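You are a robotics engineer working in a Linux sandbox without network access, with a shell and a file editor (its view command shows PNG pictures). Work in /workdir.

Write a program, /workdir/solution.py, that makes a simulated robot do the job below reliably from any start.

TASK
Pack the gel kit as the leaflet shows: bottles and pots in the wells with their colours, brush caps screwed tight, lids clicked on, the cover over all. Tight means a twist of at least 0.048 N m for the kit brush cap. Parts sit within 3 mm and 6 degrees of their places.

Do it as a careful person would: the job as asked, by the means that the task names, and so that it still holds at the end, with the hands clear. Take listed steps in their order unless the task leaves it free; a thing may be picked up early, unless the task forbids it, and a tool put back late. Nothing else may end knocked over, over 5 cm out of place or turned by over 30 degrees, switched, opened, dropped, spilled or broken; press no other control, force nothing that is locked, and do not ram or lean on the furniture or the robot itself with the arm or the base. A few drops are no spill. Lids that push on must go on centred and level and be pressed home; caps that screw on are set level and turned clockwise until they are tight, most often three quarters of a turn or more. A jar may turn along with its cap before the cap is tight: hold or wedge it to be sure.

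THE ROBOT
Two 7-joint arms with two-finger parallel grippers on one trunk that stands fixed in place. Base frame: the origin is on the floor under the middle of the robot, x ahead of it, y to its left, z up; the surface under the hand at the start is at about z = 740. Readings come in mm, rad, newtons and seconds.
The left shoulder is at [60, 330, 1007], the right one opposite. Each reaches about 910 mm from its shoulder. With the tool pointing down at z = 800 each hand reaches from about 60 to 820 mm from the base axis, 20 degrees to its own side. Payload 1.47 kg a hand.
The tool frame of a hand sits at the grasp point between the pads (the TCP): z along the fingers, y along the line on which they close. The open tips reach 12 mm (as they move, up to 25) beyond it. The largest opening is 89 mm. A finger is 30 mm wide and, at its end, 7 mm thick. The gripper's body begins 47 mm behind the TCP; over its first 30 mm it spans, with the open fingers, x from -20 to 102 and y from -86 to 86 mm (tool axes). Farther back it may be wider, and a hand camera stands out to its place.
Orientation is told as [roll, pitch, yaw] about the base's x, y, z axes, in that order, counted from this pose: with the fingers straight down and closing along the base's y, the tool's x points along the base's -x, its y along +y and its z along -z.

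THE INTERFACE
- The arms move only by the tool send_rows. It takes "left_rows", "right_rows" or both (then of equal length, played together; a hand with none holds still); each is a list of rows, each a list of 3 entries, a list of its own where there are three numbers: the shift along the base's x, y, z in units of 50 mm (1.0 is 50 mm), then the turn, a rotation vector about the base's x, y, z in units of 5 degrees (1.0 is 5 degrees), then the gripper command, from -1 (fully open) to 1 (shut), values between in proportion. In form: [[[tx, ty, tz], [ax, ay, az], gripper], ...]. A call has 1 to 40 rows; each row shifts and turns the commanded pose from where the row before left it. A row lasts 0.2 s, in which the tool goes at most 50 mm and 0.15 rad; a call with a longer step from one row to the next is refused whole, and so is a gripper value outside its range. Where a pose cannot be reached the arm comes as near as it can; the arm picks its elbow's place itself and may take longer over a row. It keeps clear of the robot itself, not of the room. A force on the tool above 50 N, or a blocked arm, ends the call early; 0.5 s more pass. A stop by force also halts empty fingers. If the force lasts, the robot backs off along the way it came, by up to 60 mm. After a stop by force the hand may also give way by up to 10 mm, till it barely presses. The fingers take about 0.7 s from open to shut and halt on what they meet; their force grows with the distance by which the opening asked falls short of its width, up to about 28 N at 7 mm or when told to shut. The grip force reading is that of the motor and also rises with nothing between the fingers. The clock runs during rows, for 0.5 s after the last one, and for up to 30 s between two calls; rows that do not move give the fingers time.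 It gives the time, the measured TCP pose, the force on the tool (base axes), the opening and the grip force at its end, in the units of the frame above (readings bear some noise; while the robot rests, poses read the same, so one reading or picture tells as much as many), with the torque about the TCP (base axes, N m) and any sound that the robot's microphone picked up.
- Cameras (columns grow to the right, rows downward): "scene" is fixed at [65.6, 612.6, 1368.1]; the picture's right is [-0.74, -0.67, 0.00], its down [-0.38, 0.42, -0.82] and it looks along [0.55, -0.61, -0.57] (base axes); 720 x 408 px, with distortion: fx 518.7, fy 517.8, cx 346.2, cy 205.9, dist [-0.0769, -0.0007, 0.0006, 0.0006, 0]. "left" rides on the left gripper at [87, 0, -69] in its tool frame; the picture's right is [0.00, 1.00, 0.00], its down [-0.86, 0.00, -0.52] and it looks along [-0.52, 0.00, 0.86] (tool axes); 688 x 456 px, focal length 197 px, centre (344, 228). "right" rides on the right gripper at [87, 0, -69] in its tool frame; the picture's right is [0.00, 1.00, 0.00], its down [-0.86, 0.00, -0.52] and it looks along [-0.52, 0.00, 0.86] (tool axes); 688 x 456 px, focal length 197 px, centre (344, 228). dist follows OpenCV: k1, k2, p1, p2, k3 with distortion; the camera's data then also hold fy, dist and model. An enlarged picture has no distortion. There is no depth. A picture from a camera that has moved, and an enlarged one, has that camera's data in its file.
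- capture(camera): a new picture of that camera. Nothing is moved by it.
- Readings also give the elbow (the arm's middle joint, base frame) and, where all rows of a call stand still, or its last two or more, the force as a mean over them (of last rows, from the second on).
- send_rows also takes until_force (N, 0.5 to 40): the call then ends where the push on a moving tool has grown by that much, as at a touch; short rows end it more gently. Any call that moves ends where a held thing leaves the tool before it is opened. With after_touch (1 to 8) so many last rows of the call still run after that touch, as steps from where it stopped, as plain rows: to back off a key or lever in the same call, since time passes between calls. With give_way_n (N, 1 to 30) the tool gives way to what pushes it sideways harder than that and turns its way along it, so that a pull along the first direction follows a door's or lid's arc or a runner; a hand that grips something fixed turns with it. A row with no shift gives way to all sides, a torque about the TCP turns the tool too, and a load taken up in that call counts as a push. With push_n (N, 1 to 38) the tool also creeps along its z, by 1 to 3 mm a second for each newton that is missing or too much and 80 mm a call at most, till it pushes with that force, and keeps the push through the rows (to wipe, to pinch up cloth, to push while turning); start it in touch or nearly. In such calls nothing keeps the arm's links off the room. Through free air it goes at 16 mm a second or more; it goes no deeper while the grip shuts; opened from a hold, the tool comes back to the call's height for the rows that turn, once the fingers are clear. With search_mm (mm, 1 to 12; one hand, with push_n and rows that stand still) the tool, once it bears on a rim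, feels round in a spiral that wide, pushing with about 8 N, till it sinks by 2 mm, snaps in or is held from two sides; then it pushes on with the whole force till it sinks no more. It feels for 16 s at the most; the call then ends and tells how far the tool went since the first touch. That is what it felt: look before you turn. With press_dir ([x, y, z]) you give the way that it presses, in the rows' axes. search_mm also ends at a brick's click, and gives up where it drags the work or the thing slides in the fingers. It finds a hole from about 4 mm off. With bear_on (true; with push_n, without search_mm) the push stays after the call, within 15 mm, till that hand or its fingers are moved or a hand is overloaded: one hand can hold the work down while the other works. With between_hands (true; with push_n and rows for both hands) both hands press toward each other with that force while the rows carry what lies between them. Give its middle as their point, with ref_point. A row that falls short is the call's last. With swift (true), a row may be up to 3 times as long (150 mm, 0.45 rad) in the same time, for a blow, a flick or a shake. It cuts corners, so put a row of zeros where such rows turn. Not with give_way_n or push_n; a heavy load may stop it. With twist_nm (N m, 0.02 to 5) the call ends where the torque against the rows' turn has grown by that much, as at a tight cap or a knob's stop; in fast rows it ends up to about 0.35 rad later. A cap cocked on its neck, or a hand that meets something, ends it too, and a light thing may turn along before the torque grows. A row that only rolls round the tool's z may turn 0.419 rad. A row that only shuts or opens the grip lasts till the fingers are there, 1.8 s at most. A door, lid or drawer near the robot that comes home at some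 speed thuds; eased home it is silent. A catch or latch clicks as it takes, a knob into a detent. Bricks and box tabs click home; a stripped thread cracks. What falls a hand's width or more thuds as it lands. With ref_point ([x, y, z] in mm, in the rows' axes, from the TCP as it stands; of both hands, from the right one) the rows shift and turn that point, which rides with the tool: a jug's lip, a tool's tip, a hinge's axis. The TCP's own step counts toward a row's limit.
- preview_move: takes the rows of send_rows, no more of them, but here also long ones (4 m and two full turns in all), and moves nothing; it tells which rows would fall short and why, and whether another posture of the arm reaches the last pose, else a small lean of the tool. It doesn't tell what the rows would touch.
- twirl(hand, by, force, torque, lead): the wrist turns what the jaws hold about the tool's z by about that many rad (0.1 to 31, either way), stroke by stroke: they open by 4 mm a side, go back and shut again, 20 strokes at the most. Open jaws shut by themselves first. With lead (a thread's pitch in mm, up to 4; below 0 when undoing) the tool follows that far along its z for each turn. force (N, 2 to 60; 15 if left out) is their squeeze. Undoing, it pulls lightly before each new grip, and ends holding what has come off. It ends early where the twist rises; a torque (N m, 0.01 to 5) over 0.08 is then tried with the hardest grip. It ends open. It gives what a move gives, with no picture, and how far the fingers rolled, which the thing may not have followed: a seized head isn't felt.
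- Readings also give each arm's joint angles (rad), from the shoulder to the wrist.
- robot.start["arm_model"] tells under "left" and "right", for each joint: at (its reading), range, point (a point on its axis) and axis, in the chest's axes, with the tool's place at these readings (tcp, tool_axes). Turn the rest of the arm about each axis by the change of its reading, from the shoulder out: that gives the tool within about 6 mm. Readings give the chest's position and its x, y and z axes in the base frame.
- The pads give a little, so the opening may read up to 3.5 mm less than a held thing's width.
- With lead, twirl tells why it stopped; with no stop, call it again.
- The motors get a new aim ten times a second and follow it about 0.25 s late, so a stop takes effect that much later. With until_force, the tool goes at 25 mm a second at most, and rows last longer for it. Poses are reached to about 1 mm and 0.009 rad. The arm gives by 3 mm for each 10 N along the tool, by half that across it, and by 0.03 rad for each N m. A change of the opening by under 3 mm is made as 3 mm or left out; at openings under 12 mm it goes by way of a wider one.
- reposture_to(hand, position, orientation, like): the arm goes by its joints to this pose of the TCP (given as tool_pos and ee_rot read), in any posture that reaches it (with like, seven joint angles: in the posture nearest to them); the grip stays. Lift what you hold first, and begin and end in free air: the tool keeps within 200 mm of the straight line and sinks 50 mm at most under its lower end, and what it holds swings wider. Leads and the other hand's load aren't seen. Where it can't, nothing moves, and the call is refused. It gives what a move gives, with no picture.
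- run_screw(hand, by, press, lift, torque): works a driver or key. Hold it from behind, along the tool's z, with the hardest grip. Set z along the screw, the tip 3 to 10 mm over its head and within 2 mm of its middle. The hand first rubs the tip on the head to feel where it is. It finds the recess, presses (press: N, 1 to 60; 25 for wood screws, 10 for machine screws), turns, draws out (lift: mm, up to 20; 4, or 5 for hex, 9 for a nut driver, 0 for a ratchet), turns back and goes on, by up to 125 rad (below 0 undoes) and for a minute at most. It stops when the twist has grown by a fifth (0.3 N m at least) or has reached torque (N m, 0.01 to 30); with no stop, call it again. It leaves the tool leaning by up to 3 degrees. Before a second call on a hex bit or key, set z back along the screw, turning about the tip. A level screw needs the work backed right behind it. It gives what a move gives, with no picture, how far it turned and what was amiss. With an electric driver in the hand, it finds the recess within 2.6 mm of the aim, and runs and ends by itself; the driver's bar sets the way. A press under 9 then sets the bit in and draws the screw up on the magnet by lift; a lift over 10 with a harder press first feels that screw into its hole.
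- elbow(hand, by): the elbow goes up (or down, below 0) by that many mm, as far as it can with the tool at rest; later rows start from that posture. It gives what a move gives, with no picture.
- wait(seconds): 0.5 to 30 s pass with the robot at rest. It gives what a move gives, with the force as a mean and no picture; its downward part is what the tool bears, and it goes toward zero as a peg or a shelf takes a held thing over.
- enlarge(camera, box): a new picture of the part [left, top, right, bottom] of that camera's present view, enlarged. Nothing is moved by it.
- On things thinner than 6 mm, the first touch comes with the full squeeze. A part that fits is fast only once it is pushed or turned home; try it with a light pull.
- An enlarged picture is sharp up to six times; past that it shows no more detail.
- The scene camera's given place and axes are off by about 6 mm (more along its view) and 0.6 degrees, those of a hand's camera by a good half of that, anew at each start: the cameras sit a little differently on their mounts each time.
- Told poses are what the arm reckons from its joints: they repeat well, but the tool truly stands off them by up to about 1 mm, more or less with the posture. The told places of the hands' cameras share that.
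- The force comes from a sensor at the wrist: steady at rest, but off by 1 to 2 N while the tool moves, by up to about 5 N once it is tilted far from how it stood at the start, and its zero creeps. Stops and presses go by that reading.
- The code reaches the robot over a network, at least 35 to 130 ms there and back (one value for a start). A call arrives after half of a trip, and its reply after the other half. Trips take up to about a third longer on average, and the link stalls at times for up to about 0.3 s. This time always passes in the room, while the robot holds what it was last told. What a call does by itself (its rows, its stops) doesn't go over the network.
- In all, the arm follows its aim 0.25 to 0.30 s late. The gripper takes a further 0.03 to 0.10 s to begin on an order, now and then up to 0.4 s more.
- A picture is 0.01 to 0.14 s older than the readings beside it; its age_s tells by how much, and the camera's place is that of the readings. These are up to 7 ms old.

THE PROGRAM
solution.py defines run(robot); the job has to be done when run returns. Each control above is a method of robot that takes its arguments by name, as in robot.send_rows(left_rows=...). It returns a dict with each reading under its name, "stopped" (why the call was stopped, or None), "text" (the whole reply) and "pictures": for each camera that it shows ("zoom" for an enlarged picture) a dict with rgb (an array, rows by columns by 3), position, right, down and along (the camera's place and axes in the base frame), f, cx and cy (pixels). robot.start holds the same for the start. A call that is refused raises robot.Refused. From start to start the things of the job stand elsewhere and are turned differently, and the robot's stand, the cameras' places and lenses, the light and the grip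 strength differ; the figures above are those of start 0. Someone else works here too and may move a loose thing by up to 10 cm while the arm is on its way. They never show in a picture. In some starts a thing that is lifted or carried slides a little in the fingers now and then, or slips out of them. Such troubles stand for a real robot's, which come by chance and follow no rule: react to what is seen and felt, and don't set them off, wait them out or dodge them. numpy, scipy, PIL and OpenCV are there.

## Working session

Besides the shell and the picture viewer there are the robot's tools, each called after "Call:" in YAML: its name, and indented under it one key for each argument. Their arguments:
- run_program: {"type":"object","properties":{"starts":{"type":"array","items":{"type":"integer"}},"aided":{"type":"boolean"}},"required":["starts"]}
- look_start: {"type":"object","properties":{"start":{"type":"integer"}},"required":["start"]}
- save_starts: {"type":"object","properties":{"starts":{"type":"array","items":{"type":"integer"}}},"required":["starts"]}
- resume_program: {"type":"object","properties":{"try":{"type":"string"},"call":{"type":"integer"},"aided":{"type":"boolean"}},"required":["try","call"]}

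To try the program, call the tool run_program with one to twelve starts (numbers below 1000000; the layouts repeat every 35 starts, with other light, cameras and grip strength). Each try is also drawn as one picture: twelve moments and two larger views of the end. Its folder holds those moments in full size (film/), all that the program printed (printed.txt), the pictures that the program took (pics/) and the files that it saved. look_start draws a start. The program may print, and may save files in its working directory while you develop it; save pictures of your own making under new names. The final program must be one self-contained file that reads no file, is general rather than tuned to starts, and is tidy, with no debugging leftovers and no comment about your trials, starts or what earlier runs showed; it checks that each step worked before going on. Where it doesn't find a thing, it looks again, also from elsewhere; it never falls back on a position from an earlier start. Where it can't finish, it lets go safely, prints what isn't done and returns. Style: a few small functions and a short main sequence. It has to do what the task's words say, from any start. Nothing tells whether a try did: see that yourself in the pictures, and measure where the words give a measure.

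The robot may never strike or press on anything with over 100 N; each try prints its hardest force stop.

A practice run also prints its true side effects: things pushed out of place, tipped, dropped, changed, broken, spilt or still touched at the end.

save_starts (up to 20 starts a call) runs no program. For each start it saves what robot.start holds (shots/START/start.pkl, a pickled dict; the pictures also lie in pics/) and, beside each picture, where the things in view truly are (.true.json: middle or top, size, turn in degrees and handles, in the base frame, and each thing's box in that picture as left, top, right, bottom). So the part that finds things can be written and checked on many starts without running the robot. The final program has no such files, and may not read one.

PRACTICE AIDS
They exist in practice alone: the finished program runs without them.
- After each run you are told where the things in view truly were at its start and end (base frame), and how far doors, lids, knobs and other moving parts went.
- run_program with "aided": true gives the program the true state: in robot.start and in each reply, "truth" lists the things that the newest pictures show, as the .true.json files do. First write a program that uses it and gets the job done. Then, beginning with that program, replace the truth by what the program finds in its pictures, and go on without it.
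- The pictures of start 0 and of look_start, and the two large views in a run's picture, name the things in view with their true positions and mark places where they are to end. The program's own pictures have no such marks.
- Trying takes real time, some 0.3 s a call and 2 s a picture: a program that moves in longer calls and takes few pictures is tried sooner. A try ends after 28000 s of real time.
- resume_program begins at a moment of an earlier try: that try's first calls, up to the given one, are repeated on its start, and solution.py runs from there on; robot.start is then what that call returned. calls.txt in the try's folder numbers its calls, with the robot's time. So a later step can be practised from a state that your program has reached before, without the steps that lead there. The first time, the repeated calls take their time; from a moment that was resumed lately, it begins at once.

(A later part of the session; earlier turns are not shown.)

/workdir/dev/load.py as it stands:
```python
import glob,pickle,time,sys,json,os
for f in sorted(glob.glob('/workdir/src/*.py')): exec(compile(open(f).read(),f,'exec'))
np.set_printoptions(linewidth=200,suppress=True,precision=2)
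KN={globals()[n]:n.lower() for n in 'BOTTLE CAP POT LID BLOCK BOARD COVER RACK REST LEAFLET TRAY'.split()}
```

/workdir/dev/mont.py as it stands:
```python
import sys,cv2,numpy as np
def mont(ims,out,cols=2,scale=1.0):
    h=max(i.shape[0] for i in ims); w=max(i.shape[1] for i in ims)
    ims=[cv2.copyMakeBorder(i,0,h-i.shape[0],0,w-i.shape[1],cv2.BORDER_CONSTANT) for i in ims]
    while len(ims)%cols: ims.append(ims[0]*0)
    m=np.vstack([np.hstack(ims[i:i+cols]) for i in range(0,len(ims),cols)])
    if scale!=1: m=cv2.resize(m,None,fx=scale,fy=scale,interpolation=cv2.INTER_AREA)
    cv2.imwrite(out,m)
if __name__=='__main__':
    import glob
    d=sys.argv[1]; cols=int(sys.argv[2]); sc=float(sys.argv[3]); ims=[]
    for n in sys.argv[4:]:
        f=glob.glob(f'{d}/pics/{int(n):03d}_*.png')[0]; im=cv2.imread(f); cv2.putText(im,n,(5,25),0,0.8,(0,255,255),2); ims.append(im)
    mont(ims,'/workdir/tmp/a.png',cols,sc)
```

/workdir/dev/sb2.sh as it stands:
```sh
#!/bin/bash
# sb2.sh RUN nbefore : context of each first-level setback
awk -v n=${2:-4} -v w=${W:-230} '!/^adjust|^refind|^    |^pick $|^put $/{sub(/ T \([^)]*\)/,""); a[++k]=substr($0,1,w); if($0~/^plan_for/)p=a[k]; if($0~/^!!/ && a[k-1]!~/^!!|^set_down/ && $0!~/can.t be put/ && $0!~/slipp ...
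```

```bash
cd /workdir; for s in 120 125; do echo "#### $s"; W=200 dev/sb2.sh 041_start$s 34; done
```

```text
#### 120
-----
plan_for rose board 4.5 right grasp (432.1 -80.9 787.0) (0 -0 266) open 16 hold (0.0 0.0 30.0) -> left emery board 0.3s
plan_for rose board 4.5 right grasp (432.1 -80.9 787.0) (0 -0 266) open 16 hold (0.0 0.0 30.0) -> left emery board 0.3s
  #629 t975 r 13 (432.0 -82.0 841.4) (0.1 0.0 -94.1) F (0.6 0.4 0.3) gap 14.4 q (-68 -43 95 128 52 60 -89)
  #630 t976 r 1 (432.0 -82.2 841.7) (0.1 0.1 -94.2) F (0.3 0.8 0.1) gap 14.4 q (-68 -43 95 128 52 60 -89)
  #631 view r (431.85 -81.92 841.87) (0.1 0.0 265.8) bend 0.66 slack 269
confirm rose board (431.8 -80.9 757.0) y-4.4 t90.0 | truth mini emery board err (-0.2 0.1 0.0) yaw -94.0 tilt 0
  #632 t977 r 1 (431.9 -80.7 841.8) (0.1 0.1 -94.2) F (0.2 0.4 0.1) gap 14.4 q (-68 -43 95 128 52 60 -89)
  #633 t980 r 14 u (432.2 -81.5 787.1) (0.1 0.1 -94.2) F (0.3 0.8 0.5) gap 14.4 q (-74 -46 105 129 59 54 -92)
  #634 t981 r 1 (432.9 -80.8 787.4) (0.1 0.1 -94.2) F (0.4 1.1 0.0) gap 3.6 q (-74 -46 105 129 59 54 -92)
  #635 t982 r 2 (431.8 -81.1 842.6) (0.1 0.1 -94.2) F (0.4 0.5 0.2) gap 3.6 q (-68 -43 95 128 52 60 -89)
  #637 t985 r 10 (533.2 -3.0 826.9) (-0.3 0.0 -90.5) F (-0.3 0.6 0.0) gap 3.6 q (-95 -53 114 98 53 67 -86)
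  #638 view r (532.90 -3.03 827.08) (-0.3 -0.0 269.5) bend 0.76 slack 144
check_hold (0.16 0.47 30.09) at (533.2 -2.9 797.0) y-0.3 t90.2 | truth mini emery board err (0.2 1.1 -0.0) yaw -91.0 tilt 1
check_tray (580.5 -49.3 739.6) y0.1 t0.0
  #639 t986 r 1 (532.4 -3.2 816.2) (0.1 -0.3 -90.0) F (0.2 0.7 0.1) gap 3.2 q (-95 -54 114 98 54 66 -87)
  #640 view r (531.72 -3.22 816.36) (0.0 -0.4 270.0) bend 0.74 slack 147
check_hold (-0.01 0.34 29.94) at (532.1 -3.4 786.4) y0.1 t89.9 | truth mini emery board err (0.1 0.6 0.4) yaw -90.0 tilt 1
check_tray (580.3 -49.4 739.5) y0.1 t0.0
  #641 t987 r 1 (532.4 -1.9 815.7) (-0.1 0.4 -89.9) F (0.4 0.9 0.3) gap 3.2 q (-95 -54 114 98 54 65 -87)
  #642 view r (532.13 -1.84 815.68) (-0.1 0.4 270.0) bend 0.74 slack 147
check_hold SLID (-8.32 -0.35 22.74) at (531.7 -10.0 792.9) y-0.0 t90.1 | truth mini emery board err (-0.3 -8.0 7.9) yaw -90.0 tilt 1
check_tray (580.4 -49.4 739.6) y0.1 t0.0
  #643 t988 r 1 (533.0 6.0 809.4) (0.1 -0.3 -89.6) F (0.4 0.0 0.7) gap 3.2 q (-96 -55 115 97 54 65 -87)
  #644 view r (532.49 6.32 809.41) (0.1 -0.3 270.4) bend 0.74 slack 142
check_hold (-8.67 -0.47 22.39) at (532.1 -2.5 787.1) y0.3 t90.0 | truth mini emery board err (0.1 -7.5 8.1) yaw -90.0 tilt 1
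check_tray (580.3 -48.8 739.5) y0.1 t0.0
  #645 t990 r 1 (532.9 6.4 809.3) (0.1 -0.1 -89.5) F (-0.5 0.3 2.6) gap 3.2 q (-96 -55 115 97 54 65 -87)
insert 
  #646 t990 r 27 u (532.8 6.4 809.3) (0.1 -0.1 -89.5) F (0.4 0.1 0.3) gap 3.2 q (-96 -55 115 97 54 65 -87) stopped in row 3 (right hand): touch
  #647 t991 r 1 (533.2 7.0 809.1) (0.1 0.1 -89.9) F (-0.3 0.7 2.3) gap 3.2 q (-96 -55 115 97 54 65 -86)
  #648 t992 r 1 (533.1 6.9 809.0) (0.1 0.2 -90.0) F (0.0 1.3 2.6) gap 3.2 q (-96 -55 115 97 54 65 -86)
  #649 t993 r 1 (533.2 6.8 809.0) (0.0 0.2 -89.9) F (-1.1 0.4 4.5) gap 3.6 q (-96 -55 115 97 55 65 -86)
  #650 t994 r 1 (533.4 6.8 808.9) (0.0 0.3 -89.9) F (-1.8 0.0 6.6) gap 3.6 q (-96 -55 116 97 55 65 -87)
  #651 t994 r 1 (533.6 6.8 808.9) (0.0 0.4 -89.8) F (-2.6 -0.5 7.9) gap 3.6 q (-96 -55 116 97 55 65 -87)
sink gap 21.2 calls 6
!! insert: the part does not go in
-----
plan_for rose board 4.5 right grasp (432.1 -80.9 787.0) (0 -0 266) open 16 hold (0.0 0.0 30.0) -> left emery board 0.3s
check_hold SLID (-8.32 -0.35 22.74) at (531.7 -10.0 792.9) y-0.0 t90.1 | truth mini emery board err (-0.3 -8.0 7.9) yaw -90.0 tilt 1
check_tray (580.4 -49.4 739.6) y0.1 t0.0
  #643 t988 r 1 (533.0 6.0 809.4) (0.1 -0.3 -89.6) F (0.4 0.0 0.7) gap 3.2 q (-96 -55 115 97 54 65 -87)
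  #644 view r (532.49 6.32 809.41) (0.1 -0.3 270.4) bend 0.74 slack 142
check_hold (-8.67 -0.47 22.39) at (532.1 -2.5 787.1) y0.3 t90.0 | truth mini emery board err (0.1 -7.5 8.1) yaw -90.0 tilt 1
check_tray (580.3 -48.8 739.5) y0.1 t0.0
  #645 t990 r 1 (532.9 6.4 809.3) (0.1 -0.1 -89.5) F (-0.5 0.3 2.6) gap 3.2 q (-96 -55 115 97 54 65 -87)
insert 
  #646 t990 r 27 u (532.8 6.4 809.3) (0.1 -0.1 -89.5) F (0.4 0.1 0.3) gap 3.2 q (-96 -55 115 97 54 65 -87) stopped in row 3 (right hand): touch
  #647 t991 r 1 (533.2 7.0 809.1) (0.1 0.1 -89.9) F (-0.3 0.7 2.3) gap 3.2 q (-96 -55 115 97 54 65 -86)
  #648 t992 r 1 (533.1 6.9 809.0) (0.1 0.2 -90.0) F (0.0 1.3 2.6) gap 3.2 q (-96 -55 115 97 54 65 -86)
  #649 t993 r 1 (533.2 6.8 809.0) (0.0 0.2 -89.9) F (-1.1 0.4 4.5) gap 3.6 q (-96 -55 115 97 55 65 -86)
  #650 t994 r 1 (533.4 6.8 808.9) (0.0 0.3 -89.9) F (-1.8 0.0 6.6) gap 3.6 q (-96 -55 116 97 55 65 -87)
  #651 t994 r 1 (533.6 6.8 808.9) (0.0 0.4 -89.8) F (-2.6 -0.5 7.9) gap 3.6 q (-96 -55 116 97 55 65 -87)
sink gap 21.2 calls 6
!! insert: the part does not go in
!! put: the part does not go in
set_down 
  #653 t999 r 20 (470.5 203.3 789.7) (0.1 -0.3 -179.8) F (0.1 0.7 0.3) gap 3.2 q (-94 -74 112 64 65 79 27)
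  #654 view r (470.03 203.46 789.71) (0.2 -0.3 180.2) bend 0.86 slack 50
check_hold (-8.68 -0.43 22.38) at (461.2 203.8 767.4) y-90.0 t89.8 | truth mini emery board err (-8.8 0.8 8.4) yaw -180.0 tilt 0
  #655 t1000 r 1 (471.7 202.6 783.4) (-0.3 0.0 -179.8) F (0.1 0.5 2.0) gap 3.2 q (-94 -74 112 65 66 78 26)
insert 
  #656 t1001 r 15 u (471.5 202.6 783.4) (-0.2 -0.1 -179.7) F (0.0 0.8 0.4) gap 3.2 q (-94 -74 112 65 66 78 26) stopped in row 3 (right hand): touch
  #657 t1002 r 1 (471.5 202.6 783.4) (-0.3 -0.1 -179.8) F (0.0 0.9 2.3) gap 3.2 q (-94 -74 112 65 66 78 26)
  #658 t1003 r 1 (471.5 202.6 783.4) (-0.3 -0.1 -179.8) F (0.5 1.1 2.7) gap 3.2 q (-94 -74 112 65 66 78 26)
  #659 t1004 r 1 (471.5 202.6 783.3) (-0.3 -0.2 -179.7) F (0.1 0.8 4.0) gap 3.2 q (-94 -74 112 65 66 78 26)
  #660 t1004 r 1 (471.6 202.8 783.3) (-0.3 -0.2 -179.7) F (-0.2 0.3 5.3) gap 3.2 q (-94 -74 112 65 66 78 26)
  #661 t1005 r 1 (471.6 202.9 783.3) (-0.3 -0.2 -179.7) F (0.1 -0.2 6.9) gap 3.6 q (-94 -74 112 65 66 78 26)
sink gap 6.9 calls 6
  #662 t1007 r 1 (471.4 202.7 783.2) (-0.2 -0.1 -179.8) F (-0.1 0.9 0.1) gap 12.7 q (-94 -74 112 65 66 78 26)
  #663 t1008 r 2 (470.8 203.5 835.0) (-0.3 0.0 -179.7) F (0.3 1.1 0.5) gap 12.7 q (-94 -70 110 63 63 83 27)
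  #664 view r (470.59 203.63 835.09) (-0.3 -0.1 180.2) bend 0.90 slack 47
confirm rose board (469.6 202.9 753.0) y-89.8 t90.0 | truth mini emery board err (-1.4 0.9 0.0) yaw -180.0 tilt 0
!! deliver: the part does not go in
#### 125
-----
plan_for pink bottle 2.9 left grasp (574.2 433.3 783.3) (-0 -0 172) open 38 hold (0.0 -0.0 43.3) -> pink bottle 0.2s
  #378 t424 l 1 (665.6 125.0 810.2) (0.1 0.7 -179.8) F (2.6 0.5 1.6) gap 26.0 q (6 43 17 83 -14 55 27)
  #379 t425 l 1 (665.7 124.9 809.5) (0.1 0.7 -179.8) F (2.8 0.5 1.4) gap 26.0 q (6 43 17 83 -14 55 27)
  #380 t426 l 1 (665.9 124.9 808.6) (0.1 0.7 -179.8) F (2.7 0.4 1.7) gap 26.0 q (6 44 17 83 -14 55 27)
  #381 t427 l 20 u (665.3 125.4 807.2) (0.1 0.6 -179.8) F (1.0 -0.1 -0.1) gap 26.0 q (6 44 17 83 -14 55 27) stopped in row 3 (left hand): touch
  #382 t428 l 1 (665.3 125.2 806.9) (0.0 0.7 -179.8) F (0.9 1.0 1.1) gap 26.0 q (7 44 17 83 -14 55 27)
  #383 t429 l 1 (665.2 125.2 806.8) (0.0 0.9 -179.8) F (2.4 1.1 1.3) gap 26.0 q (6 43 17 83 -14 55 27)
  #384 t430 l 1 (665.2 125.3 806.7) (0.2 0.8 -179.8) F (2.4 0.1 1.7) gap 26.0 q (6 43 17 83 -14 55 27)
  #385 t431 l 1 (665.6 125.3 805.9) (0.2 0.9 -179.8) F (2.7 0.1 1.7) gap 26.0 q (6 44 17 83 -14 54 27)
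  #386 t432 l 1 (665.7 125.3 805.6) (0.2 0.8 -179.8) F (2.4 -0.1 3.3) gap 26.0 q (6 44 17 83 -14 54 27)
  #387 t432 l 1 (665.7 125.3 805.5) (0.2 0.8 -179.8) F (2.1 0.0 3.7) gap 26.0 q (6 44 17 83 -14 54 27)
  #388 t433 l 1 (665.7 125.2 804.9) (0.1 0.6 -179.7) F (0.2 1.0 5.3) gap 26.0 q (7 44 17 83 -14 55 27)
sink gap 10.0 calls 16
  #389 t434 l 2 (676.1 123.3 813.4) (0.0 -0.5 179.8) F (-3.6 0.2 0.5) gap 26.0 q (7 46 17 77 -14 59 25)
  #390 t436 l 24 u (676.4 123.3 813.5) (0.1 -0.7 179.7) F (-3.8 0.5 1.7) gap 26.0 q (7 47 17 76 -14 60 25) stopped in row 3 (left hand): touch
  #391 t436 l 1 (676.4 123.3 813.4) (0.1 -0.8 179.7) F (-4.7 0.6 2.8) gap 26.0 q (7 47 17 76 -14 60 25)
  #392 t437 l 1 (676.5 123.3 813.3) (0.1 -0.8 179.7) F (-4.4 0.6 2.6) gap 26.0 q (7 47 17 76 -14 60 25)
  #393 t438 l 1 (676.2 123.6 810.7) (0.1 -0.7 179.7) F (-3.8 0.0 1.5) gap 26.0 q (7 47 17 76 -14 59 25)
  #394 t439 l 1 (676.3 123.6 810.5) (0.1 -0.8 179.7) F (-3.6 0.1 1.3) gap 26.0 q (7 47 17 76 -14 59 25)
  #395 t440 l 1 (676.5 123.8 809.1) (0.1 -0.8 179.7) F (-3.6 0.2 1.2) gap 26.0 q (7 47 17 76 -14 59 25)
  #396 t440 l 1 (676.6 123.9 808.0) (0.1 -0.8 179.7) F (-3.9 0.3 1.5) gap 26.0 q (7 47 16 76 -14 59 25)
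  #397 t441 l 1 (676.5 124.5 807.6) (0.1 -0.6 179.7) F (-1.9 -0.5 0.7) gap 26.0 q (7 47 16 77 -14 59 25)
  #398 t442 l 19 u (676.6 124.6 807.6) (0.2 -0.6 179.7) F (-0.9 -0.5 0.5) gap 26.0 q (7 47 16 77 -14 59 25) stopped in row 1 (left hand): touch
  #399 t443 l 1 (676.4 124.2 807.0) (-0.1 -0.2 179.6) F (-3.4 0.0 1.4) gap 26.0 q (7 47 16 77 -14 58 25)
  #400 t444 l 1 (676.1 124.4 805.8) (-0.1 -0.3 179.6) F (-3.6 -0.1 1.4) gap 26.0 q (7 47 16 77 -14 58 25)
  #401 t445 l 1 (676.1 124.2 805.1) (-0.1 -0.3 179.6) F (-3.5 -0.2 1.0) gap 26.0 q (7 47 16 77 -14 58 25)
  #402 t445 l 1 (676.2 124.2 805.0) (-0.1 -0.3 179.6) F (-3.6 -0.1 1.2) gap 26.0 q (7 47 16 77 -14 58 25)
  #403 t446 l 1 (676.2 123.9 804.5) (-0.1 -0.2 179.7) F (-3.2 0.6 1.7) gap 26.0 q (7 47 16 77 -14 58 26)
  #404 t447 l 1 (676.2 124.0 804.5) (-0.1 -0.3 179.6) F (-4.0 0.2 2.7) gap 26.0 q (7 47 16 77 -14 58 25)
  #405 t448 l 1 (676.3 124.0 804.5) (-0.1 -0.3 179.6) F (-4.7 0.4 4.2) gap 26.0 q (7 47 16 77 -14 58 25)
  #406 t449 l 17 u (676.6 123.8 804.4) (-0.1 -0.6 179.6) F (-2.8 0.6 1.0) gap 26.0 q (7 47 16 77 -14 59 25) stopped in row 2 (left hand): touch
  #407 t450 l 1 (676.5 123.9 804.4) (0.1 -0.6 179.9) F (-4.5 0.4 3.1) gap 26.0 q (7 47 16 77 -14 58 26)
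  #408 t451 l 1 (676.5 123.9 804.4) (0.1 -0.6 180.0) F (-4.5 0.4 3.1) gap 26.0 q (7 47 16 77 -14 58 26)
  #409 t452 l 1 (676.6 123.9 804.4) (0.1 -0.6 179.9) F (-5.2 0.6 4.6) gap 26.0 q (7 47 16 77 -14 58 26)
sink gap 9.5 calls 20
!! insert: the part does not go in
-----
plan_for pink bottle 2.9 left grasp (574.2 433.3 783.3) (-0 -0 172) open 38 hold (0.0 -0.0 43.3) -> pink bottle 0.2s
  #416 t461 l 1 (450.7 -197.3 792.4) (0.1 -0.1 -180.0) F (-0.6 -0.1 3.0) gap 26.0 q (40 50 20 76 -18 58 63)
  #417 t462 l 1 (450.7 -197.4 792.4) (0.0 -0.2 180.0) F (-0.7 0.3 4.3) gap 26.0 q (40 50 20 75 -18 58 63)
  #418 t463 l 1 (450.5 -198.0 792.2) (-0.1 -0.2 -180.0) F (-0.7 1.7 6.0) gap 26.0 q (40 50 20 75 -18 58 63)
  #419 t464 l 1 (450.4 -197.9 792.2) (0.1 -0.1 -180.0) F (-0.5 0.9 7.1) gap 26.0 q (40 50 20 75 -18 58 63)
  #420 t465 l 1 (450.4 -197.9 792.2) (0.1 -0.1 -180.0) F (-0.6 1.1 8.3) gap 26.0 q (40 50 20 75 -18 58 63)
  #421 t465 l 1 (450.4 -198.0 792.2) (0.1 -0.1 -180.0) F (-0.7 1.0 8.3) gap 26.0 q (40 50 20 75 -18 58 63)
  #422 t467 l 15 u (450.2 -197.8 792.2) (0.1 -0.1 180.0) F (-0.3 -0.2 1.5) gap 26.0 q (40 50 20 75 -18 58 63) stopped in row 3 (left hand): touch
  #423 t467 l 1 (449.9 -197.6 792.4) (0.2 0.0 -180.0) F (0.2 -0.2 2.2) gap 26.0 q (40 50 20 76 -18 58 63)
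  #424 t468 l 1 (450.0 -197.6 792.4) (0.1 -0.1 180.0) F (-0.4 0.1 3.1) gap 26.0 q (40 50 20 76 -18 58 63)
  #425 t469 l 1 (450.0 -197.7 792.4) (0.0 -0.2 180.0) F (-0.7 0.6 4.6) gap 26.0 q (40 50 20 75 -18 58 63)
  #426 t470 l 1 (450.0 -197.8 792.4) (0.0 -0.2 180.0) F (-0.8 1.1 6.0) gap 26.0 q (40 50 20 75 -18 58 63)
  #427 t471 l 1 (450.1 -197.9 792.3) (0.0 -0.2 180.0) F (-1.2 1.6 7.6) gap 26.0 q (40 50 20 75 -18 58 63)
  #428 t472 l 1 (450.0 -197.7 792.4) (0.2 -0.1 180.0) F (-0.9 0.6 7.7) gap 26.0 q (40 50 20 76 -18 58 63)
  #429 t472 l 1 (450.1 -197.7 792.4) (0.2 -0.1 180.0) F (-0.9 0.7 8.0) gap 26.0 q (40 50 20 76 -18 58 63)
  #430 t474 l 15 u (449.8 -197.5 792.4) (0.1 -0.1 180.0) F (-0.2 -0.3 1.3) gap 26.0 q (40 50 20 76 -18 58 63) stopped in row 3 (left hand): touch
  #431 t474 l 1 (449.9 -197.5 792.4) (0.1 -0.1 180.0) F (-0.6 0.2 2.8) gap 26.0 q (40 50 20 76 -18 58 63)
  #432 t475 l 1 (449.9 -197.5 792.4) (0.1 -0.1 -180.0) F (-0.5 0.0 3.1) gap 26.0 q (40 50 20 76 -18 58 63)
  #433 t476 l 1 (449.9 -197.6 792.4) (0.0 -0.2 180.0) F (-0.8 0.5 4.6) gap 26.0 q (40 50 20 76 -18 58 63)
  #434 t477 l 1 (450.0 -197.7 792.3) (0.0 -0.2 180.0) F (-1.1 1.0 6.0) gap 26.0 q (40 50 20 75 -18 58 63)
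  #435 t478 l 1 (449.9 -197.7 792.4) (0.1 -0.1 -180.0) F (-0.5 0.8 6.9) gap 26.0 q (40 50 20 76 -18 58 63)
  #436 t479 l 1 (449.9 -197.7 792.4) (0.1 -0.1 -180.0) F (-0.7 1.2 8.3) gap 26.0 q (40 50 20 76 -18 58 63)
  #437 t479 l 1 (449.9 -197.8 792.4) (0.1 -0.1 -180.0) F (-0.7 1.0 8.2) gap 26.0 q (40 50 20 76 -18 58 63)
  #438 t481 l 15 u (449.8 -197.5 792.4) (0.1 -0.1 180.0) F (-0.2 -0.2 1.8) gap 26.0 q (40 50 20 76 -18 58 63) stopped in row 3 (left hand): touch
  #439 t481 l 1 (448.8 -197.3 792.2) (0.1 -0.1 -180.0) F (0.0 0.0 2.7) gap 26.0 q (40 49 20 76 -18 58 63)
  #440 t482 l 1 (448.8 -197.4 792.1) (0.0 -0.2 180.0) F (-0.4 0.5 4.8) gap 26.0 q (40 50 20 76 -18 58 63)
  #441 t483 l 1 (448.8 -197.4 792.1) (0.0 -0.2 180.0) F (-0.2 0.5 4.7) gap 26.0 q (40 50 20 76 -18 58 63)
  #442 t484 l 1 (448.9 -197.5 792.1) (0.0 -0.2 180.0) F (-0.7 1.0 6.1) gap 26.0 q (40 50 20 76 -18 58 63)
  #443 t485 l 1 (448.9 -197.6 792.1) (0.0 -0.2 180.0) F (-0.9 1.4 7.8) gap 26.0 q (40 50 20 76 -18 58 63)
  #444 t486 l 1 (449.0 -197.6 792.1) (0.1 -0.3 179.9) F (-1.6 1.2 9.0) gap 26.0 q (40 50 20 76 -18 58 63)
sink gap 6.9 calls 31
  #445 t487 l 1 (448.7 -197.4 792.0) (0.0 -0.2 180.0) F (-0.2 0.0 0.5) gap 35.2 q (40 50 20 76 -18 58 63)
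  #446 t488 l 2 (449.1 -196.2 842.6) (0.1 -0.1 -180.0) F (-0.2 -0.2 0.5) gap 35.2 q (40 45 21 74 -16 63 62)
  #447 view l (449.31 -197.28 842.65) (0.0 -0.1 180.0) bend 0.88 slack 63
confirm pink bottle (449.2 -197.9 740.0) y-0.0 t0.0 | truth pink kit bottle err (0.2 0.1 0.0) yaw -89.0 tilt 0
!! deliver: the part does not go in
-----
plan_for black lid 6.0 right grasp (772.0 -336.9 769.6) (-0 10 180) open 46 hold (-12.9 0.0 27.7) -> lid on the blue pot 1.0s
  #933 view l (632.11 124.98 857.75) (-0.2 0.2 160.2) bend 0.83 slack 109
check_tray (637.4 100.4 739.9) y-0.6 t0.0
  #934 t1298 l 1 (631.1 124.7 857.9) (-0.1 0.1 160.2) F (-0.2 0.3 1.3) gap 14.4 q (-114 -55 113 87 52 73 -28)
  #935 t1300 l 9 u (631.3 125.1 823.1) (0.4 0.0 160.2) F (-0.1 0.4 1.4) gap 14.4 q (-115 -57 115 89 55 70 -30)
  #936 t1302 l 7 u (631.2 125.2 812.7) (0.3 0.0 160.2) F (-0.4 0.1 2.0) gap 14.4 q (-116 -58 116 89 56 69 -30) stopped in row 7 (left hand): touch
  #937 t1303 l 1 (631.4 125.2 812.5) (0.4 0.1 160.2) F (-1.1 0.2 4.6) gap 14.4 q (-116 -58 116 89 56 69 -30)
  #938 t1304 l 1 (631.3 125.1 812.4) (0.3 0.2 160.2) F (-0.7 0.4 7.1) gap 14.4 q (-116 -58 116 89 56 69 -30)
  #939 t1305 l 1 (631.7 125.1 812.2) (0.2 0.0 160.2) F (-1.7 -0.3 9.9) gap 14.4 q (-116 -58 116 89 56 69 -30)
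  #940 t1306 l 1 (632.2 125.1 812.0) (0.2 0.0 160.2) F (-2.8 0.7 13.1) gap 14.4 q (-116 -58 116 89 56 69 -30)
  #941 t1306 l 1 (632.3 125.1 811.9) (0.2 0.2 160.3) F (-2.2 0.4 14.5) gap 14.4 q (-116 -58 116 89 56 69 -30)
  #942 t1307 l 1 (632.3 125.2 811.8) (0.2 0.3 160.1) F (-1.9 0.0 17.0) gap 14.4 q (-116 -58 116 89 56 69 -30)
  #943 t1308 l 1 (632.3 125.1 811.7) (0.1 0.4 160.2) F (-2.6 0.7 19.9) gap 14.4 q (-116 -58 116 89 56 69 -30)
  #944 t1309 l 1 (632.2 125.1 811.5) (0.1 0.6 160.1) F (-2.2 0.5 22.4) gap 14.8 q (-115 -58 116 89 56 68 -30)
  #945 t1310 l 1 (631.8 125.1 810.7) (0.1 0.5 160.2) F (-3.5 0.6 25.0) gap 14.8 q (-115 -58 116 89 56 68 -30) heard: snap
  #946 t1311 l 2 (626.9 124.3 846.8) (0.0 -0.4 160.1) F (-0.5 -0.1 1.4) gap 14.4 q (-114 -56 113 88 53 72 -29)
fasten black lid done
deliver ==== lid on the blue pot t1311 call 946
plan_for black lid 6.0 right grasp (772.0 -336.9 769.6) (-0 10 180) open 46 hold (-12.9 0.0 27.7) -> lid on the blue pot 1.0s
  #947 t1317 l 21 (299.1 450.8 1019.9) (0.1 19.9 -180.0) F (0.6 0.2 0.6) gap 14.4 q (-66 -63 19 155 34 77 -60)
  #949 t1322 r 22 (772.4 -338.3 824.5) (0.0 9.8 180.0) F (-0.5 -0.6 -0.6) gap 40.4 q (13 52 -22 68 21 53 -11)
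  #950 t1323 r 1 (772.4 -338.3 824.5) (0.0 9.8 179.9) F (-0.4 -0.5 -0.3) gap 46.4 q (13 52 -22 68 21 53 -11)
  #951 view r (773.03 -337.86 824.92) (-0.1 9.9 179.9) bend 0.78 slack 51
confirm black lid (763.7 -337.4 740.0) y-2.1 t0.0 | no truth near
  #952 t1324 r 1 (770.8 -338.4 824.4) (0.1 10.0 177.9) F (-0.3 -0.3 -0.4) gap 46.4 q (14 52 -23 69 22 52 -9)
  #953 t1327 r 14 u (770.6 -338.4 770.1) (0.0 10.0 177.9) F (-0.3 -0.8 -0.1) gap 46.4 q (13 57 -21 70 23 47 -10)
  #954 t1329 r 1 (770.6 -338.3 770.0) (0.0 10.0 177.9) F (-0.2 -0.5 -0.3) gap 34.4 q (13 57 -21 70 23 47 -10)
  #955 t1330 r 2 (770.0 -338.0 824.8) (0.0 9.9 177.9) F (-0.7 -1.1 -1.0) gap 34.4 q (13 52 -22 70 21 52 -9)
  #957 t1335 r 20 (639.4 73.1 830.7) (-0.1 10.3 164.5) F (-0.5 -0.6 -0.2) gap 34.0 q (52 54 -25 65 14 58 46)
  #958 view r (639.88 73.14 830.73) (-0.1 10.3 164.5) bend 0.84 slack 43
check_hold (-12.38 0.01 28.28) at (633.0 75.1 800.7) y-15.5 t0.2 | no truth near
check_tray (637.0 100.0 739.4) y-0.7 t0.0
  #959 t1336 r 1 (637.5 73.7 818.5) (0.0 10.2 164.5) F (-0.3 -0.7 -0.4) gap 33.2 q (53 55 -27 66 16 57 45)
  #960 view r (637.62 74.11 818.47) (-0.0 10.2 164.5) bend 0.83 slack 45
check_hold SLID (-14.20 0.19 26.35) at (628.6 76.4 790.0) y-15.5 t0.1 | no truth near
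!! put: the part has slid in the fingers
-----
plan_for rose board 4.8 left grasp (511.8 184.6 787.0) (-0 -0 94) open 16 hold (0.0 -0.0 30.0) -> right emery board 0.1s
  #1033 t1428 l 1 (589.7 148.1 795.0) (-0.1 0.3 89.1) F (0.1 0.4 1.1) gap 12.8 q (-108 -56 113 102 58 64 -107)
  #1034 t1429 l 2 (588.7 147.9 847.1) (-0.2 0.4 89.1) F (-0.1 0.4 1.0) gap 12.8 q (-106 -52 108 102 54 69 -105)
  #1035 view l (589.39 146.64 847.75) (-0.3 0.3 89.1) bend 0.77 slack 158
confirm rose board (590.4 147.7 765.0) y-0.9 t90.0 | truth mini emery board err (0.4 0.7 0.0) yaw -91.0 tilt 0
fasten rose board done
deliver ==== right emery board t1429 call 1035
plan_for rose board 4.8 left grasp (511.8 184.6 787.0) (-0 -0 94) open 16 hold (0.0 -0.0 30.0) -> right emery board 0.1s
  #1037 t1432 l 8 (511.3 185.6 840.9) (0.5 0.1 93.8) F (0.3 0.1 1.1) gap 12.8 q (-91 -46 99 122 53 63 -105)
  #1038 t1433 l 1 (511.1 185.8 841.0) (0.5 0.1 93.8) F (0.0 0.2 1.3) gap 15.9 q (-91 -46 99 122 53 63 -105)
  #1039 view l (511.81 185.14 841.23) (0.4 -0.0 93.7) bend 0.69 slack 241
confirm rose board (511.7 183.9 757.0) y3.5 t90.0 | truth mini emery board err (0.7 -0.1 0.0) yaw -86.0 tilt 0
  #1040 t1434 l 1 (511.6 184.5 842.0) (-0.2 -0.1 93.8) F (0.2 0.3 1.2) gap 15.9 q (-90 -46 99 122 53 62 -105)
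  #1041 t1438 l 14 u (511.6 184.4 787.4) (-0.2 -0.2 93.8) F (0.1 0.4 1.4) gap 15.9 q (-94 -50 107 123 60 57 -108)
  #1042 t1439 l 1 (511.5 184.3 787.5) (-0.2 -0.2 93.8) F (0.0 0.4 1.4) gap 3.6 q (-94 -50 107 123 60 57 -108)
  #1043 t1440 l 2 (511.0 184.4 842.3) (-0.2 -0.1 93.7) F (0.0 0.4 1.0) gap 3.2 q (-90 -46 99 122 53 62 -105)
  #1045 t1443 l 11 (588.9 54.8 827.4) (0.2 0.1 89.4) F (0.0 0.4 0.9) gap 3.2 q (-105 -57 113 92 55 70 -94)
  #1046 view l (589.33 54.12 827.40) (0.1 0.0 89.4) bend 0.79 slack 123
check_hold (0.04 -0.17 29.99) at (589.4 54.1 797.4) y-0.7 t90.1 | truth mini emery board err (1.4 0.1 0.4) yaw -91.0 tilt 2
check_tray (637.4 100.1 740.4) y-0.6 t0.0
  #1047 t1445 l 1 (588.0 54.3 816.9) (0.2 0.0 89.4) F (0.0 0.5 1.0) gap 3.2 q (-105 -58 114 92 56 69 -94)
  #1048 view l (588.25 53.76 817.34) (0.1 -0.0 89.4) bend 0.77 slack 125
check_hold SLID (-8.57 0.30 22.53) at (588.0 62.3 794.8) y-0.7 t90.1 | truth mini emery board err (1.0 8.3 8.8) yaw -91.0 tilt 1
check_tray (637.3 100.4 740.7) y-0.6 t0.0
  #1049 t1446 l 1 (588.1 45.9 809.2) (0.2 0.1 89.4) F (-0.1 0.7 1.8) gap 3.2 q (-105 -59 115 91 56 69 -94)
  #1050 view l (588.81 45.07 809.54) (0.1 0.1 89.3) bend 0.77 slack 122
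check_hold (-8.48 0.33 22.62) at (588.5 53.5 786.9) y-0.7 t90.0 | truth mini emery board err (0.5 8.5 7.9) yaw -91.0 tilt 1
check_tray (637.4 100.1 740.5) y-0.5 t0.0
  #1051 t1447 l 1 (589.1 45.5 809.4) (-0.2 0.3 89.9) F (-0.4 0.6 0.7) gap 3.2 q (-105 -58 115 91 57 68 -93)
insert 
  #1052 t1448 l 27 u (589.1 45.5 809.3) (-0.2 0.3 89.9) F (-0.5 0.7 1.1) gap 3.2 q (-105 -58 115 91 57 68 -93) stopped in row 3 (left hand): touch
  #1053 t1449 l 1 (589.3 45.5 809.2) (-0.3 0.4 89.9) F (-0.7 0.7 2.9) gap 3.2 q (-105 -58 115 91 57 68 -93)
  #1054 t1450 l 1 (589.0 45.6 809.1) (-0.4 0.6 89.9) F (0.7 -0.1 4.1) gap 3.2 q (-105 -58 115 92 57 68 -93)
  #1055 t1450 l 1 (589.2 45.6 809.1) (-0.3 0.5 89.9) F (-1.1 0.9 5.1) gap 3.2 q (-105 -58 115 91 57 68 -93)
sink gap 21.3 calls 4
!! insert: the part does not go in
-----
plan_for rose board 4.8 left grasp (511.8 184.6 787.0) (-0 -0 94) open 16 hold (0.0 -0.0 30.0) -> right emery board 0.1s
check_tray (637.4 100.1 740.4) y-0.6 t0.0
  #1047 t1445 l 1 (588.0 54.3 816.9) (0.2 0.0 89.4) F (0.0 0.5 1.0) gap 3.2 q (-105 -58 114 92 56 69 -94)
  #1048 view l (588.25 53.76 817.34) (0.1 -0.0 89.4) bend 0.77 slack 125
check_hold SLID (-8.57 0.30 22.53) at (588.0 62.3 794.8) y-0.7 t90.1 | truth mini emery board err (1.0 8.3 8.8) yaw -91.0 tilt 1
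check_tray (637.3 100.4 740.7) y-0.6 t0.0
  #1049 t1446 l 1 (588.1 45.9 809.2) (0.2 0.1 89.4) F (-0.1 0.7 1.8) gap 3.2 q (-105 -59 115 91 56 69 -94)
  #1050 view l (588.81 45.07 809.54) (0.1 0.1 89.3) bend 0.77 slack 122
check_hold (-8.48 0.33 22.62) at (588.5 53.5 786.9) y-0.7 t90.0 | truth mini emery board err (0.5 8.5 7.9) yaw -91.0 tilt 1
check_tray (637.4 100.1 740.5) y-0.5 t0.0
  #1051 t1447 l 1 (589.1 45.5 809.4) (-0.2 0.3 89.9) F (-0.4 0.6 0.7) gap 3.2 q (-105 -58 115 91 57 68 -93)
insert 
  #1052 t1448 l 27 u (589.1 45.5 809.3) (-0.2 0.3 89.9) F (-0.5 0.7 1.1) gap 3.2 q (-105 -58 115 91 57 68 -93) stopped in row 3 (left hand): touch
  #1053 t1449 l 1 (589.3 45.5 809.2) (-0.3 0.4 89.9) F (-0.7 0.7 2.9) gap 3.2 q (-105 -58 115 91 57 68 -93)
  #1054 t1450 l 1 (589.0 45.6 809.1) (-0.4 0.6 89.9) F (0.7 -0.1 4.1) gap 3.2 q (-105 -58 115 92 57 68 -93)
  #1055 t1450 l 1 (589.2 45.6 809.1) (-0.3 0.5 89.9) F (-1.1 0.9 5.1) gap 3.2 q (-105 -58 115 91 57 68 -93)
sink gap 21.3 calls 4
!! insert: the part does not go in
!! put: the part does not go in
set_down 
  #1057 t1456 l 20 (483.0 -98.5 791.0) (0.1 -0.2 179.8) F (0.2 0.3 0.7) gap 3.2 q (-86 -69 106 90 69 76 10)
  #1058 view l (483.37 -99.01 790.54) (0.0 -0.3 179.8) bend 0.75 slack 120
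check_hold (-8.43 0.75 22.67) at (474.8 -99.7 767.9) y90.0 t89.9 | truth mini emery board err (-7.2 -0.7 7.9) yaw 0.0 tilt 1
  #1059 t1457 l 1 (482.6 -98.7 783.8) (0.4 0.1 -179.7) F (-0.4 0.9 2.3) gap 3.2 q (-85 -70 106 90 69 74 10)
insert 
  #1060 t1458 l 15 u (482.6 -98.8 783.8) (0.3 0.1 -179.7) F (0.0 0.6 1.5) gap 3.2 q (-85 -70 106 90 69 74 10) stopped in row 3 (left hand): touch
  #1061 t1459 l 1 (482.6 -98.8 783.8) (0.3 0.0 -179.7) F (-0.2 0.6 3.2) gap 3.2 q (-85 -70 106 90 69 75 10)
  #1062 t1460 l 1 (482.7 -98.9 783.7) (0.3 0.0 -179.7) F (-0.3 0.7 5.0) gap 3.2 q (-86 -70 106 90 69 75 10)
  #1063 t1460 l 1 (482.7 -98.9 783.7) (0.3 0.0 -179.7) F (-0.3 0.8 5.0) gap 3.2 q (-86 -70 106 90 69 75 10)
  #1064 t1461 l 1 (482.9 -99.0 783.7) (0.3 -0.1 -179.7) F (-0.8 1.0 6.5) gap 3.2 q (-86 -70 106 90 69 75 10)
sink gap 6.9 calls 5
  #1065 t1463 l 1 (482.6 -98.9 783.6) (0.3 -0.1 -179.7) F (-0.1 0.8 0.8) gap 12.8 q (-86 -70 106 90 69 75 10)
  #1066 t1464 l 2 (482.1 -99.5 835.1) (0.3 0.0 -179.7) F (-0.3 0.5 0.9) gap 12.8 q (-85 -66 103 89 66 79 12)
  #1067 view l (482.70 -100.12 835.04) (0.3 -0.0 180.2) bend 0.80 slack 117
confirm rose board (482.9 -99.9 753.0) y90.1 t90.0 | truth mini emery board err (0.9 0.1 0.0) yaw 0.0 tilt 0
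!! deliver: the part does not go in
```

```bash
cd /workdir; awk '/deliver ==== pink bottle/{c++} c==1' runs/041_start125/log.txt | grep -vE "^  #.* 1 \(" | head -60 | cut -c1-210; cat dev/tr.py; grep -n "def check_hold" -B3 -A12 dev/hook.py; grep -n "check_hold" dev/*.py | head
```

```text
deliver ==== pink bottle t164 call 105
  #107 t169 l 18 (584.4 492.2 883.5) (0.1 0.1 -168.6) F (-0.2 -0.1 0.0) T (0.030 -0.050 0.000) gap 35.2 q (-29 20 13 106 -5 55 -2)
  #109 view l (584.92 491.52 883.86) (0.0 0.2 191.3) bend 0.81 slack 160
refind bottle 0.25 moved (-0.84 0.17 0.00) (0.0 -0.0 -1.0) 0.2s
confirm pink bottle (573.8 433.6 740.0) y82.2 t0.0 | truth pink kit bottle err (-0.2 -0.4 0.0) yaw -97.0 tilt 0
label_signs (nan 0.05 0.06 nan)
  #111 t173 l 9 (560.5 321.2 884.4) (0.0 0.1 -168.5) F (-0.3 0.2 0.3) T (-0.030 -0.060 0.000) gap 88.8 q (-17 12 19 118 -5 51 16)
  #112 view l (560.74 320.43 884.30) (0.0 0.2 191.5) bend 0.78 slack 207
refind bottle 0.21 moved (0.39 -0.38 0.00) (-0.0 0.0 -0.1) 0.2s
confirm pink bottle (574.2 433.3 740.0) y82.1 t0.0 | truth pink kit bottle err (0.2 -0.7 0.0) yaw -97.0 tilt 0
label_signs (0.05 0.07 nan nan)
find_label pink bottle (574.2 433.3 740.0) y-7.9 t0.0 | truth pink kit bottle err (0.2 -0.7 0.0) yaw -97.0 tilt 0
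plan_for pink bottle 2.9 left grasp (574.2 433.3 783.3) (-0 -0 172) open 38 hold (0.0 -0.0 43.3) -> pink bottle 0.2s
pick 
  #114 t176 l 8 (574.6 434.2 838.8) (-0.1 -0.3 172.3) F (-0.2 0.2 0.6) T (-0.020 -0.050 0.000) gap 88.8 q (-28 21 18 114 -9 47 -13)
  #116 view l (574.68 433.53 838.24) (-0.1 -0.3 172.3) bend 0.72 slack 192
refind bottle 0.34 moved (0.03 0.39 0.00) (0.0 -0.0 3.6) 0.1s
confirm pink bottle (574.2 433.6 740.0) y-4.3 t0.0 | truth pink kit bottle err (0.2 -0.4 0.0) yaw -97.0 tilt 0
  #118 t182 l 14 u (574.5 434.0 783.6) (0.1 0.1 175.5) F (-0.3 0.2 0.3) T (-0.020 -0.060 -0.010) gap 38.0 q (-27 27 16 116 -11 39 -8)
  #120 t184 l 2 (573.8 434.7 838.6) (0.1 0.1 175.6) F (-0.7 0.4 -0.5) T (-0.050 -0.100 -0.010) gap 26.0 q (-28 20 17 114 -8 47 -10)
put 
  #122 t188 l 17 (669.8 123.7 828.5) (0.1 -0.1 180.0) F (-0.4 0.6 -0.1) T (-0.080 -0.080 0.000) gap 26.0 q (4 44 21 79 -17 60 28)
  #123 view l (670.34 122.87 828.01) (0.1 -0.1 180.0) bend 0.85 slack 76
adjust bottle 0.33 moved (-0.04 0.13 0.01) (0.0 0.1 0.0)
adjust bottle 0.41 moved (-0.08 0.15 0.07) (-0.1 0.0 -0.0)
check_hold (-0.04 -0.13 43.24) at (670.3 123.0 784.8) y0.0 t0.1 | truth pink kit bottle err (2.3 -0.0 7.8) yaw -90.0 tilt 7
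adjust tray 0.96 moved (0.42 -0.12 -1.09) (0.0 0.0 0.0)
check_tray (630.6 99.4 738.9) y-0.1 t0.0
  #125 view l (670.28 123.03 815.48) (0.0 -0.1 180.0) bend 0.84 slack 77
adjust bottle 0.44 moved (-0.26 0.25 0.24) (-0.0 -0.1 -0.0)
adjust bottle 0.46 moved (0.41 0.09 -0.28) (-0.0 -0.3 -0.0)
check_hold (-0.29 -0.37 43.00) at (669.9 123.4 772.5) y-0.0 t0.1 | truth pink kit bottle err (2.0 0.4 8.5) yaw -90.0 tilt 7
adjust tray 0.96 moved (-0.24 0.17 -0.62) (0.0 0.0 -0.1)
check_tray (630.4 99.6 739.4) y-0.1 t0.0
insert 
  #127 t192 l 27 u (670.8 124.2 812.4) (0.1 -0.2 -180.0) F (-0.1 0.0 -0.4) T (0.000 -0.030 -0.010) gap 26.0 q (4 45 20 79 -17 58 28) stopped in row 5 (left hand): touch
  #135 t199 l 19 u (670.8 124.1 804.5) (0.1 -0.2 180.0) F (-0.4 0.2 0.8) T (-0.010 -0.050 0.000) gap 26.0 q (4 46 20 80 -17 57 28) stopped in row 5 (left hand): touch
sink gap 9.6 calls 12
  #139 t203 l 2 (669.9 124.3 808.7) (0.1 0.0 -180.0) F (0.5 0.0 -0.3) T (-0.030 -0.150 -0.010) gap 26.0 q (4 46 20 80 -17 58 28)
  #140 t205 l 20 u (670.5 124.4 804.6) (0.1 -0.1 180.0) F (0.0 0.4 0.7) T (-0.050 -0.100 -0.010) gap 26.0 q (4 46 20 80 -17 57 28) stopped in row 7 (left hand): touch
sink gap 9.7 calls 3
  #143 t207 l 2 (670.7 124.1 809.4) (0.1 -0.3 180.0) F (-1.4 0.5 -0.4) T (-0.040 -0.070 0.010) gap 26.0 q (4 46 20 79 -17 58 28)
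  #144 t208 l 21 u (670.6 124.0 809.5) (0.1 -0.2 -180.0) F (-1.5 0.2 0.0) T (-0.060 -0.050 0.000) gap 26.0 q (4 46 20 79 -17 58 28) stopped in row 2 (left hand): touch
  #152 t215 l 17 u (670.7 124.0 804.7) (0.1 -0.1 180.0) F (-0.3 0.0 0.5) T (0.010 -0.100 -0.010) gap 26.0 q (4 46 20 80 -17 57 28) stopped in row 3 (left hand): touch
sink gap 9.8 calls 12
  #156 t219 l 2 (670.7 123.5 808.9) (-0.1 0.0 179.9) F (-2.7 1.7 0.9) T (0.130 0.120 0.030) gap 26.0 q (5 46 20 80 -17 58 28)
  #157 t221 l 20 u (670.8 123.6 805.0) (-0.1 0.1 179.9) F (-0.3 0.3 -0.2) T (0.050 -0.050 -0.010) gap 26.0 q (5 46 20 80 -17 57 28) stopped in row 6 (left hand): touch
sink gap 9.6 calls 6
  #163 t226 l 2 (670.9 124.3 808.2) (0.5 0.2 179.9) F (-1.1 -0.3 -0.5) T (0.000 0.010 -0.030) gap 26.0 q (4 45 20 80 -16 57 27)
  #164 t228 l 20 u (670.8 124.7 804.6) (0.4 0.2 179.9) F (-0.3 0.1 0.4) T (-0.020 -0.040 0.000) gap 26.0 q (4 46 20 80 -17 56 28) stopped in row 6 (left hand): touch
sink gap 9.7 calls 4
  #168 t232 l 2 (669.9 124.8 809.6) (-0.1 0.2 179.9) F (2.5 -0.4 -0.5) T (-0.020 -0.180 -0.030) gap 26.0 q (5 45 20 80 -17 57 28)
  #169 t233 l 21 u (669.5 125.2 808.8) (-0.1 0.1 179.9) F (2.0 -0.5 -0.8) T (-0.080 -0.150 0.000) gap 26.0 q (5 45 20 80 -17 57 28) stopped in row 3 (left hand): touch
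  #177 t240 l 17 u (669.5 125.2 804.6) (0.0 0.5 -180.0) F (2.9 -0.8 0.2) T (-0.040 -0.130 0.010) gap 26.0 q (5 45 19 81 -17 56 28) stopped in row 3 (left hand): touch
sink gap 9.7 calls 13
  #182 t244 l 2 (670.3 124.4 807.5) (0.1 -1.2 180.0) F (-4.1 0.6 0.6) T (0.020 0.150 0.030) gap 26.0 q (5 47 20 78 -16 59 27)
  #183 t246 l 19 u (670.6 124.3 804.3) (0.2 -1.2 180.0) F (-3.1 0.3 2.3) T (0.040 0.140 0.010) gap 26.0 q (5 47 20 78 -16 59 27) stopped in row 5 (left hand): touch
sink gap 9.4 calls 4
  #187 t250 l 2 (670.9 124.3 808.3) (0.3 0.3 179.9) F (-3.6 0.7 0.4) T (0.020 0.120 -0.050) gap 26.0 q (5 45 19 80 -16 57 27)
  #188 t251 l 20 u (670.8 124.2 808.2) (0.3 0.3 179.9) F (-0.9 0.2 -0.5) T (-0.010 -0.010 -0.020) gap 26.0 q (5 45 19 80 -16 57 27) stopped in row 3 (left hand): touch
exec(open('/workdir/dev/load.py').read())
sys.path.insert(0,'/workdir/dev')
from mont import mont
NK={v:k for k,v in KN.items()}
class Run:
    def __init__(s,name):
        s.d=sorted(glob.glob('/workdir/runs/'+name))[-1]; t=pickle.load(open(s.d+'/trace.pkl','rb')); s.meta,s.events=t['views'],t['events']
        s.files=dict(zip(sorted(s.meta),sorted(glob.glob(s.d+'/pics/*_zoom.png'),key=lambda f:int(os.path.basename(f).split('_')[0]))[-len(s.meta):]))
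    def view(s,i):
        m=s.meta[i]; p=json.load(open(s.files[i][:-3]+'json')); p['rgb']=cv2.imread(s.files[i])[:,:,::-1]
        v=View(p,m.get('offset',np.zeros(3)),m['mount'],m['white']); v.solids=[(m['tool'],x) for x in fingers(round(m['gap']))]; v.rgb=p['rgb']; v.id=i; return v
    def things(s,i): return [Thing(NK[k],c,T,seat) for k,c,T,seat in s.meta[i]['things']]
def draw(im,v,kind,T,col=(0,255,0),solids=()):
    P,_=outline(v,kind,T); W=apply(T,P); seen=v.shows(W,solids)
    for p,s in zip(v.pixels(W),seen): cv2.circle(im,tuple(np.rint(p*16).astype(int).clip(-99999,99999)),20 if s else 10,col if s else (0,0,255),-1,cv2.LINE_AA,4)
def canvas(v,gain=1.5):
    im=np.clip(v.rgb[:,:,::-1]*gain,0,255).astype('u1').copy(); cv2.putText(im,str(v.id),(5,25),0,0.8,(0,255,255),2); return im
if sys.argv[0].endswith('tr.py'):
    r=Run(sys.argv[1]); ims=[]
    for i in map(int,sys.argv[4:]):
        v=r.view(i); im=canvas(v); last={}
        for e in r.events:
            if i in e['views']:
                if e['tag']=='identify':
                    for k,c,T,_ in e['things']: draw(im,v,NK[k],T)
                elif e['views'][-1]==i and (e['kind'] not in last or e['tag']=='settle' or e['score']>last[e['kind']]['score']+.1): last[e['kind']]=e
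        for e in last.values(): draw(im,v,NK[e['kind']],e['pose'])
        ims.append(im)
    mont(ims,'/workdir/tmp/a.png',int(sys.argv[2]),float(sys.argv[3]))
dev/hd.py:1:# offline check_hold over logged views: hd.py 'RUNGLOB' kind...
dev/hd.py:26:        try: s=check_hold(h,v)
dev/hook.py:97:_wrap('check_hold',after=_hold)
dev/ins.py:8:        if l.startswith('check_hold SLID'): tag='S'
```

```bash
cd /workdir; grep -h "check_hold SLID" runs/03[3-9]*/log.txt runs/04*/log.txt | cut -c1-200
```

```text
check_hold SLID (2.45 -0.10 45.52) at (619.3 71.4 782.8) y-0.0 t0.3 | truth pink kit bottle err (-0.8 -0.6 2.8) yaw -90.0 tilt 0
check_hold SLID (-11.15 -0.39 18.68) at (444.0 -280.9 781.2) y-165.0 t179.9 | truth kit brush cap err (2.1 1.1 -0.3) yaw 40.0 tilt 176
check_hold SLID (-14.79 -0.08 25.82) at (510.6 -360.7 761.3) y-0.1 t89.9 | truth kit brush cap err (-0.9 0.3 -2.6) yaw 88.0 tilt 94
check_hold SLID (-23.93 0.25 13.26) at (566.8 -197.5 766.5) y-30.0 t89.7 | truth kit brush cap err (0.8 0.3 -0.4) yaw 67.0 tilt 88
check_hold SLID (-9.18 -0.04 22.38) at (539.3 -222.2 766.7) y-29.9 t89.9 | truth mini emery board err (0.3 -0.2 0.7) yaw -120.0 tilt 179
check_hold SLID (22.29 0.37 23.46) at (521.4 -328.6 763.0) y-120.3 t90.0 | truth kit brush cap err (-1.8 -2.5 -1.9) yaw -30.0 tilt 90
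check_hold SLID (1.91 0.35 45.01) at (670.6 -76.8 782.8) y-0.3 t0.3 | truth purple kit bottle err (0.5 -1.7 1.8) yaw -90.0 tilt 0
check_hold SLID (-7.86 0.18 23.16) at (583.0 -105.0 793.3) y-0.1 t89.5 | truth mini emery board err (0.0 -8.0 7.3) yaw -90.0 tilt 0
check_hold SLID (-11.71 -0.00 38.32) at (675.3 -23.8 837.7) y-0.3 t0.2 | truth kit brush cap err (4.2 0.3 2.2) yaw -164.0 tilt 2
check_hold SLID (6.58 -0.05 35.66) at (582.6 40.6 791.2) y-0.2 t90.1 | truth mini emery board err (-0.4 -7.4 -5.8) yaw -90.0 tilt 0
check_hold SLID (-0.91 -0.39 29.98) at (582.1 54.5 792.1) y-0.1 t90.1 | truth mini emery board err (0.1 -0.5 0.1) yaw -90.0 tilt 0
check_hold SLID (-2.85 -0.26 25.13) at (572.0 24.8 803.4) y-0.0 t0.1 | no truth near
check_hold SLID (-8.32 -0.35 22.74) at (531.7 -10.0 792.9) y-0.0 t90.1 | truth mini emery board err (-0.3 -8.0 7.9) yaw -90.0 tilt 1
check_hold SLID (-4.03 0.10 26.46) at (532.0 0.8 800.7) y-179.5 t89.7 | truth mini emery board err (-0.0 3.8 3.7) yaw 90.0 tilt 0
check_hold SLID (2.33 0.10 44.93) at (425.6 -123.5 772.0) y-30.2 t0.1 | truth blue glitter pot err (1.6 0.5 2.0) yaw 124.0 tilt 6
check_hold SLID (-9.62 0.17 21.91) at (293.7 316.7 768.5) y30.1 t89.9 | truth mini emery board err (0.7 -0.3 1.5) yaw -60.0 tilt 1
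check_hold SLID (2.64 0.49 106.86) at (579.5 -1.7 782.4) y-90.3 t0.4 | truth clear kit cover err (0.2 -3.0 2.4) yaw 90.0 tilt 1
check_hold SLID (-14.20 0.19 26.35) at (628.6 76.4 790.0) y-15.5 t0.1 | no truth near
check_hold SLID (-8.57 0.30 22.53) at (588.0 62.3 794.8) y-0.7 t90.1 | truth mini emery board err (1.0 8.3 8.8) yaw -91.0 tilt 1
check_hold SLID (3.76 0.22 38.61) at (620.5 -25.8 833.4) y44.6 t0.3 | truth kit brush cap err (0.3 0.2 0.9) yaw -148.0 tilt 0
```

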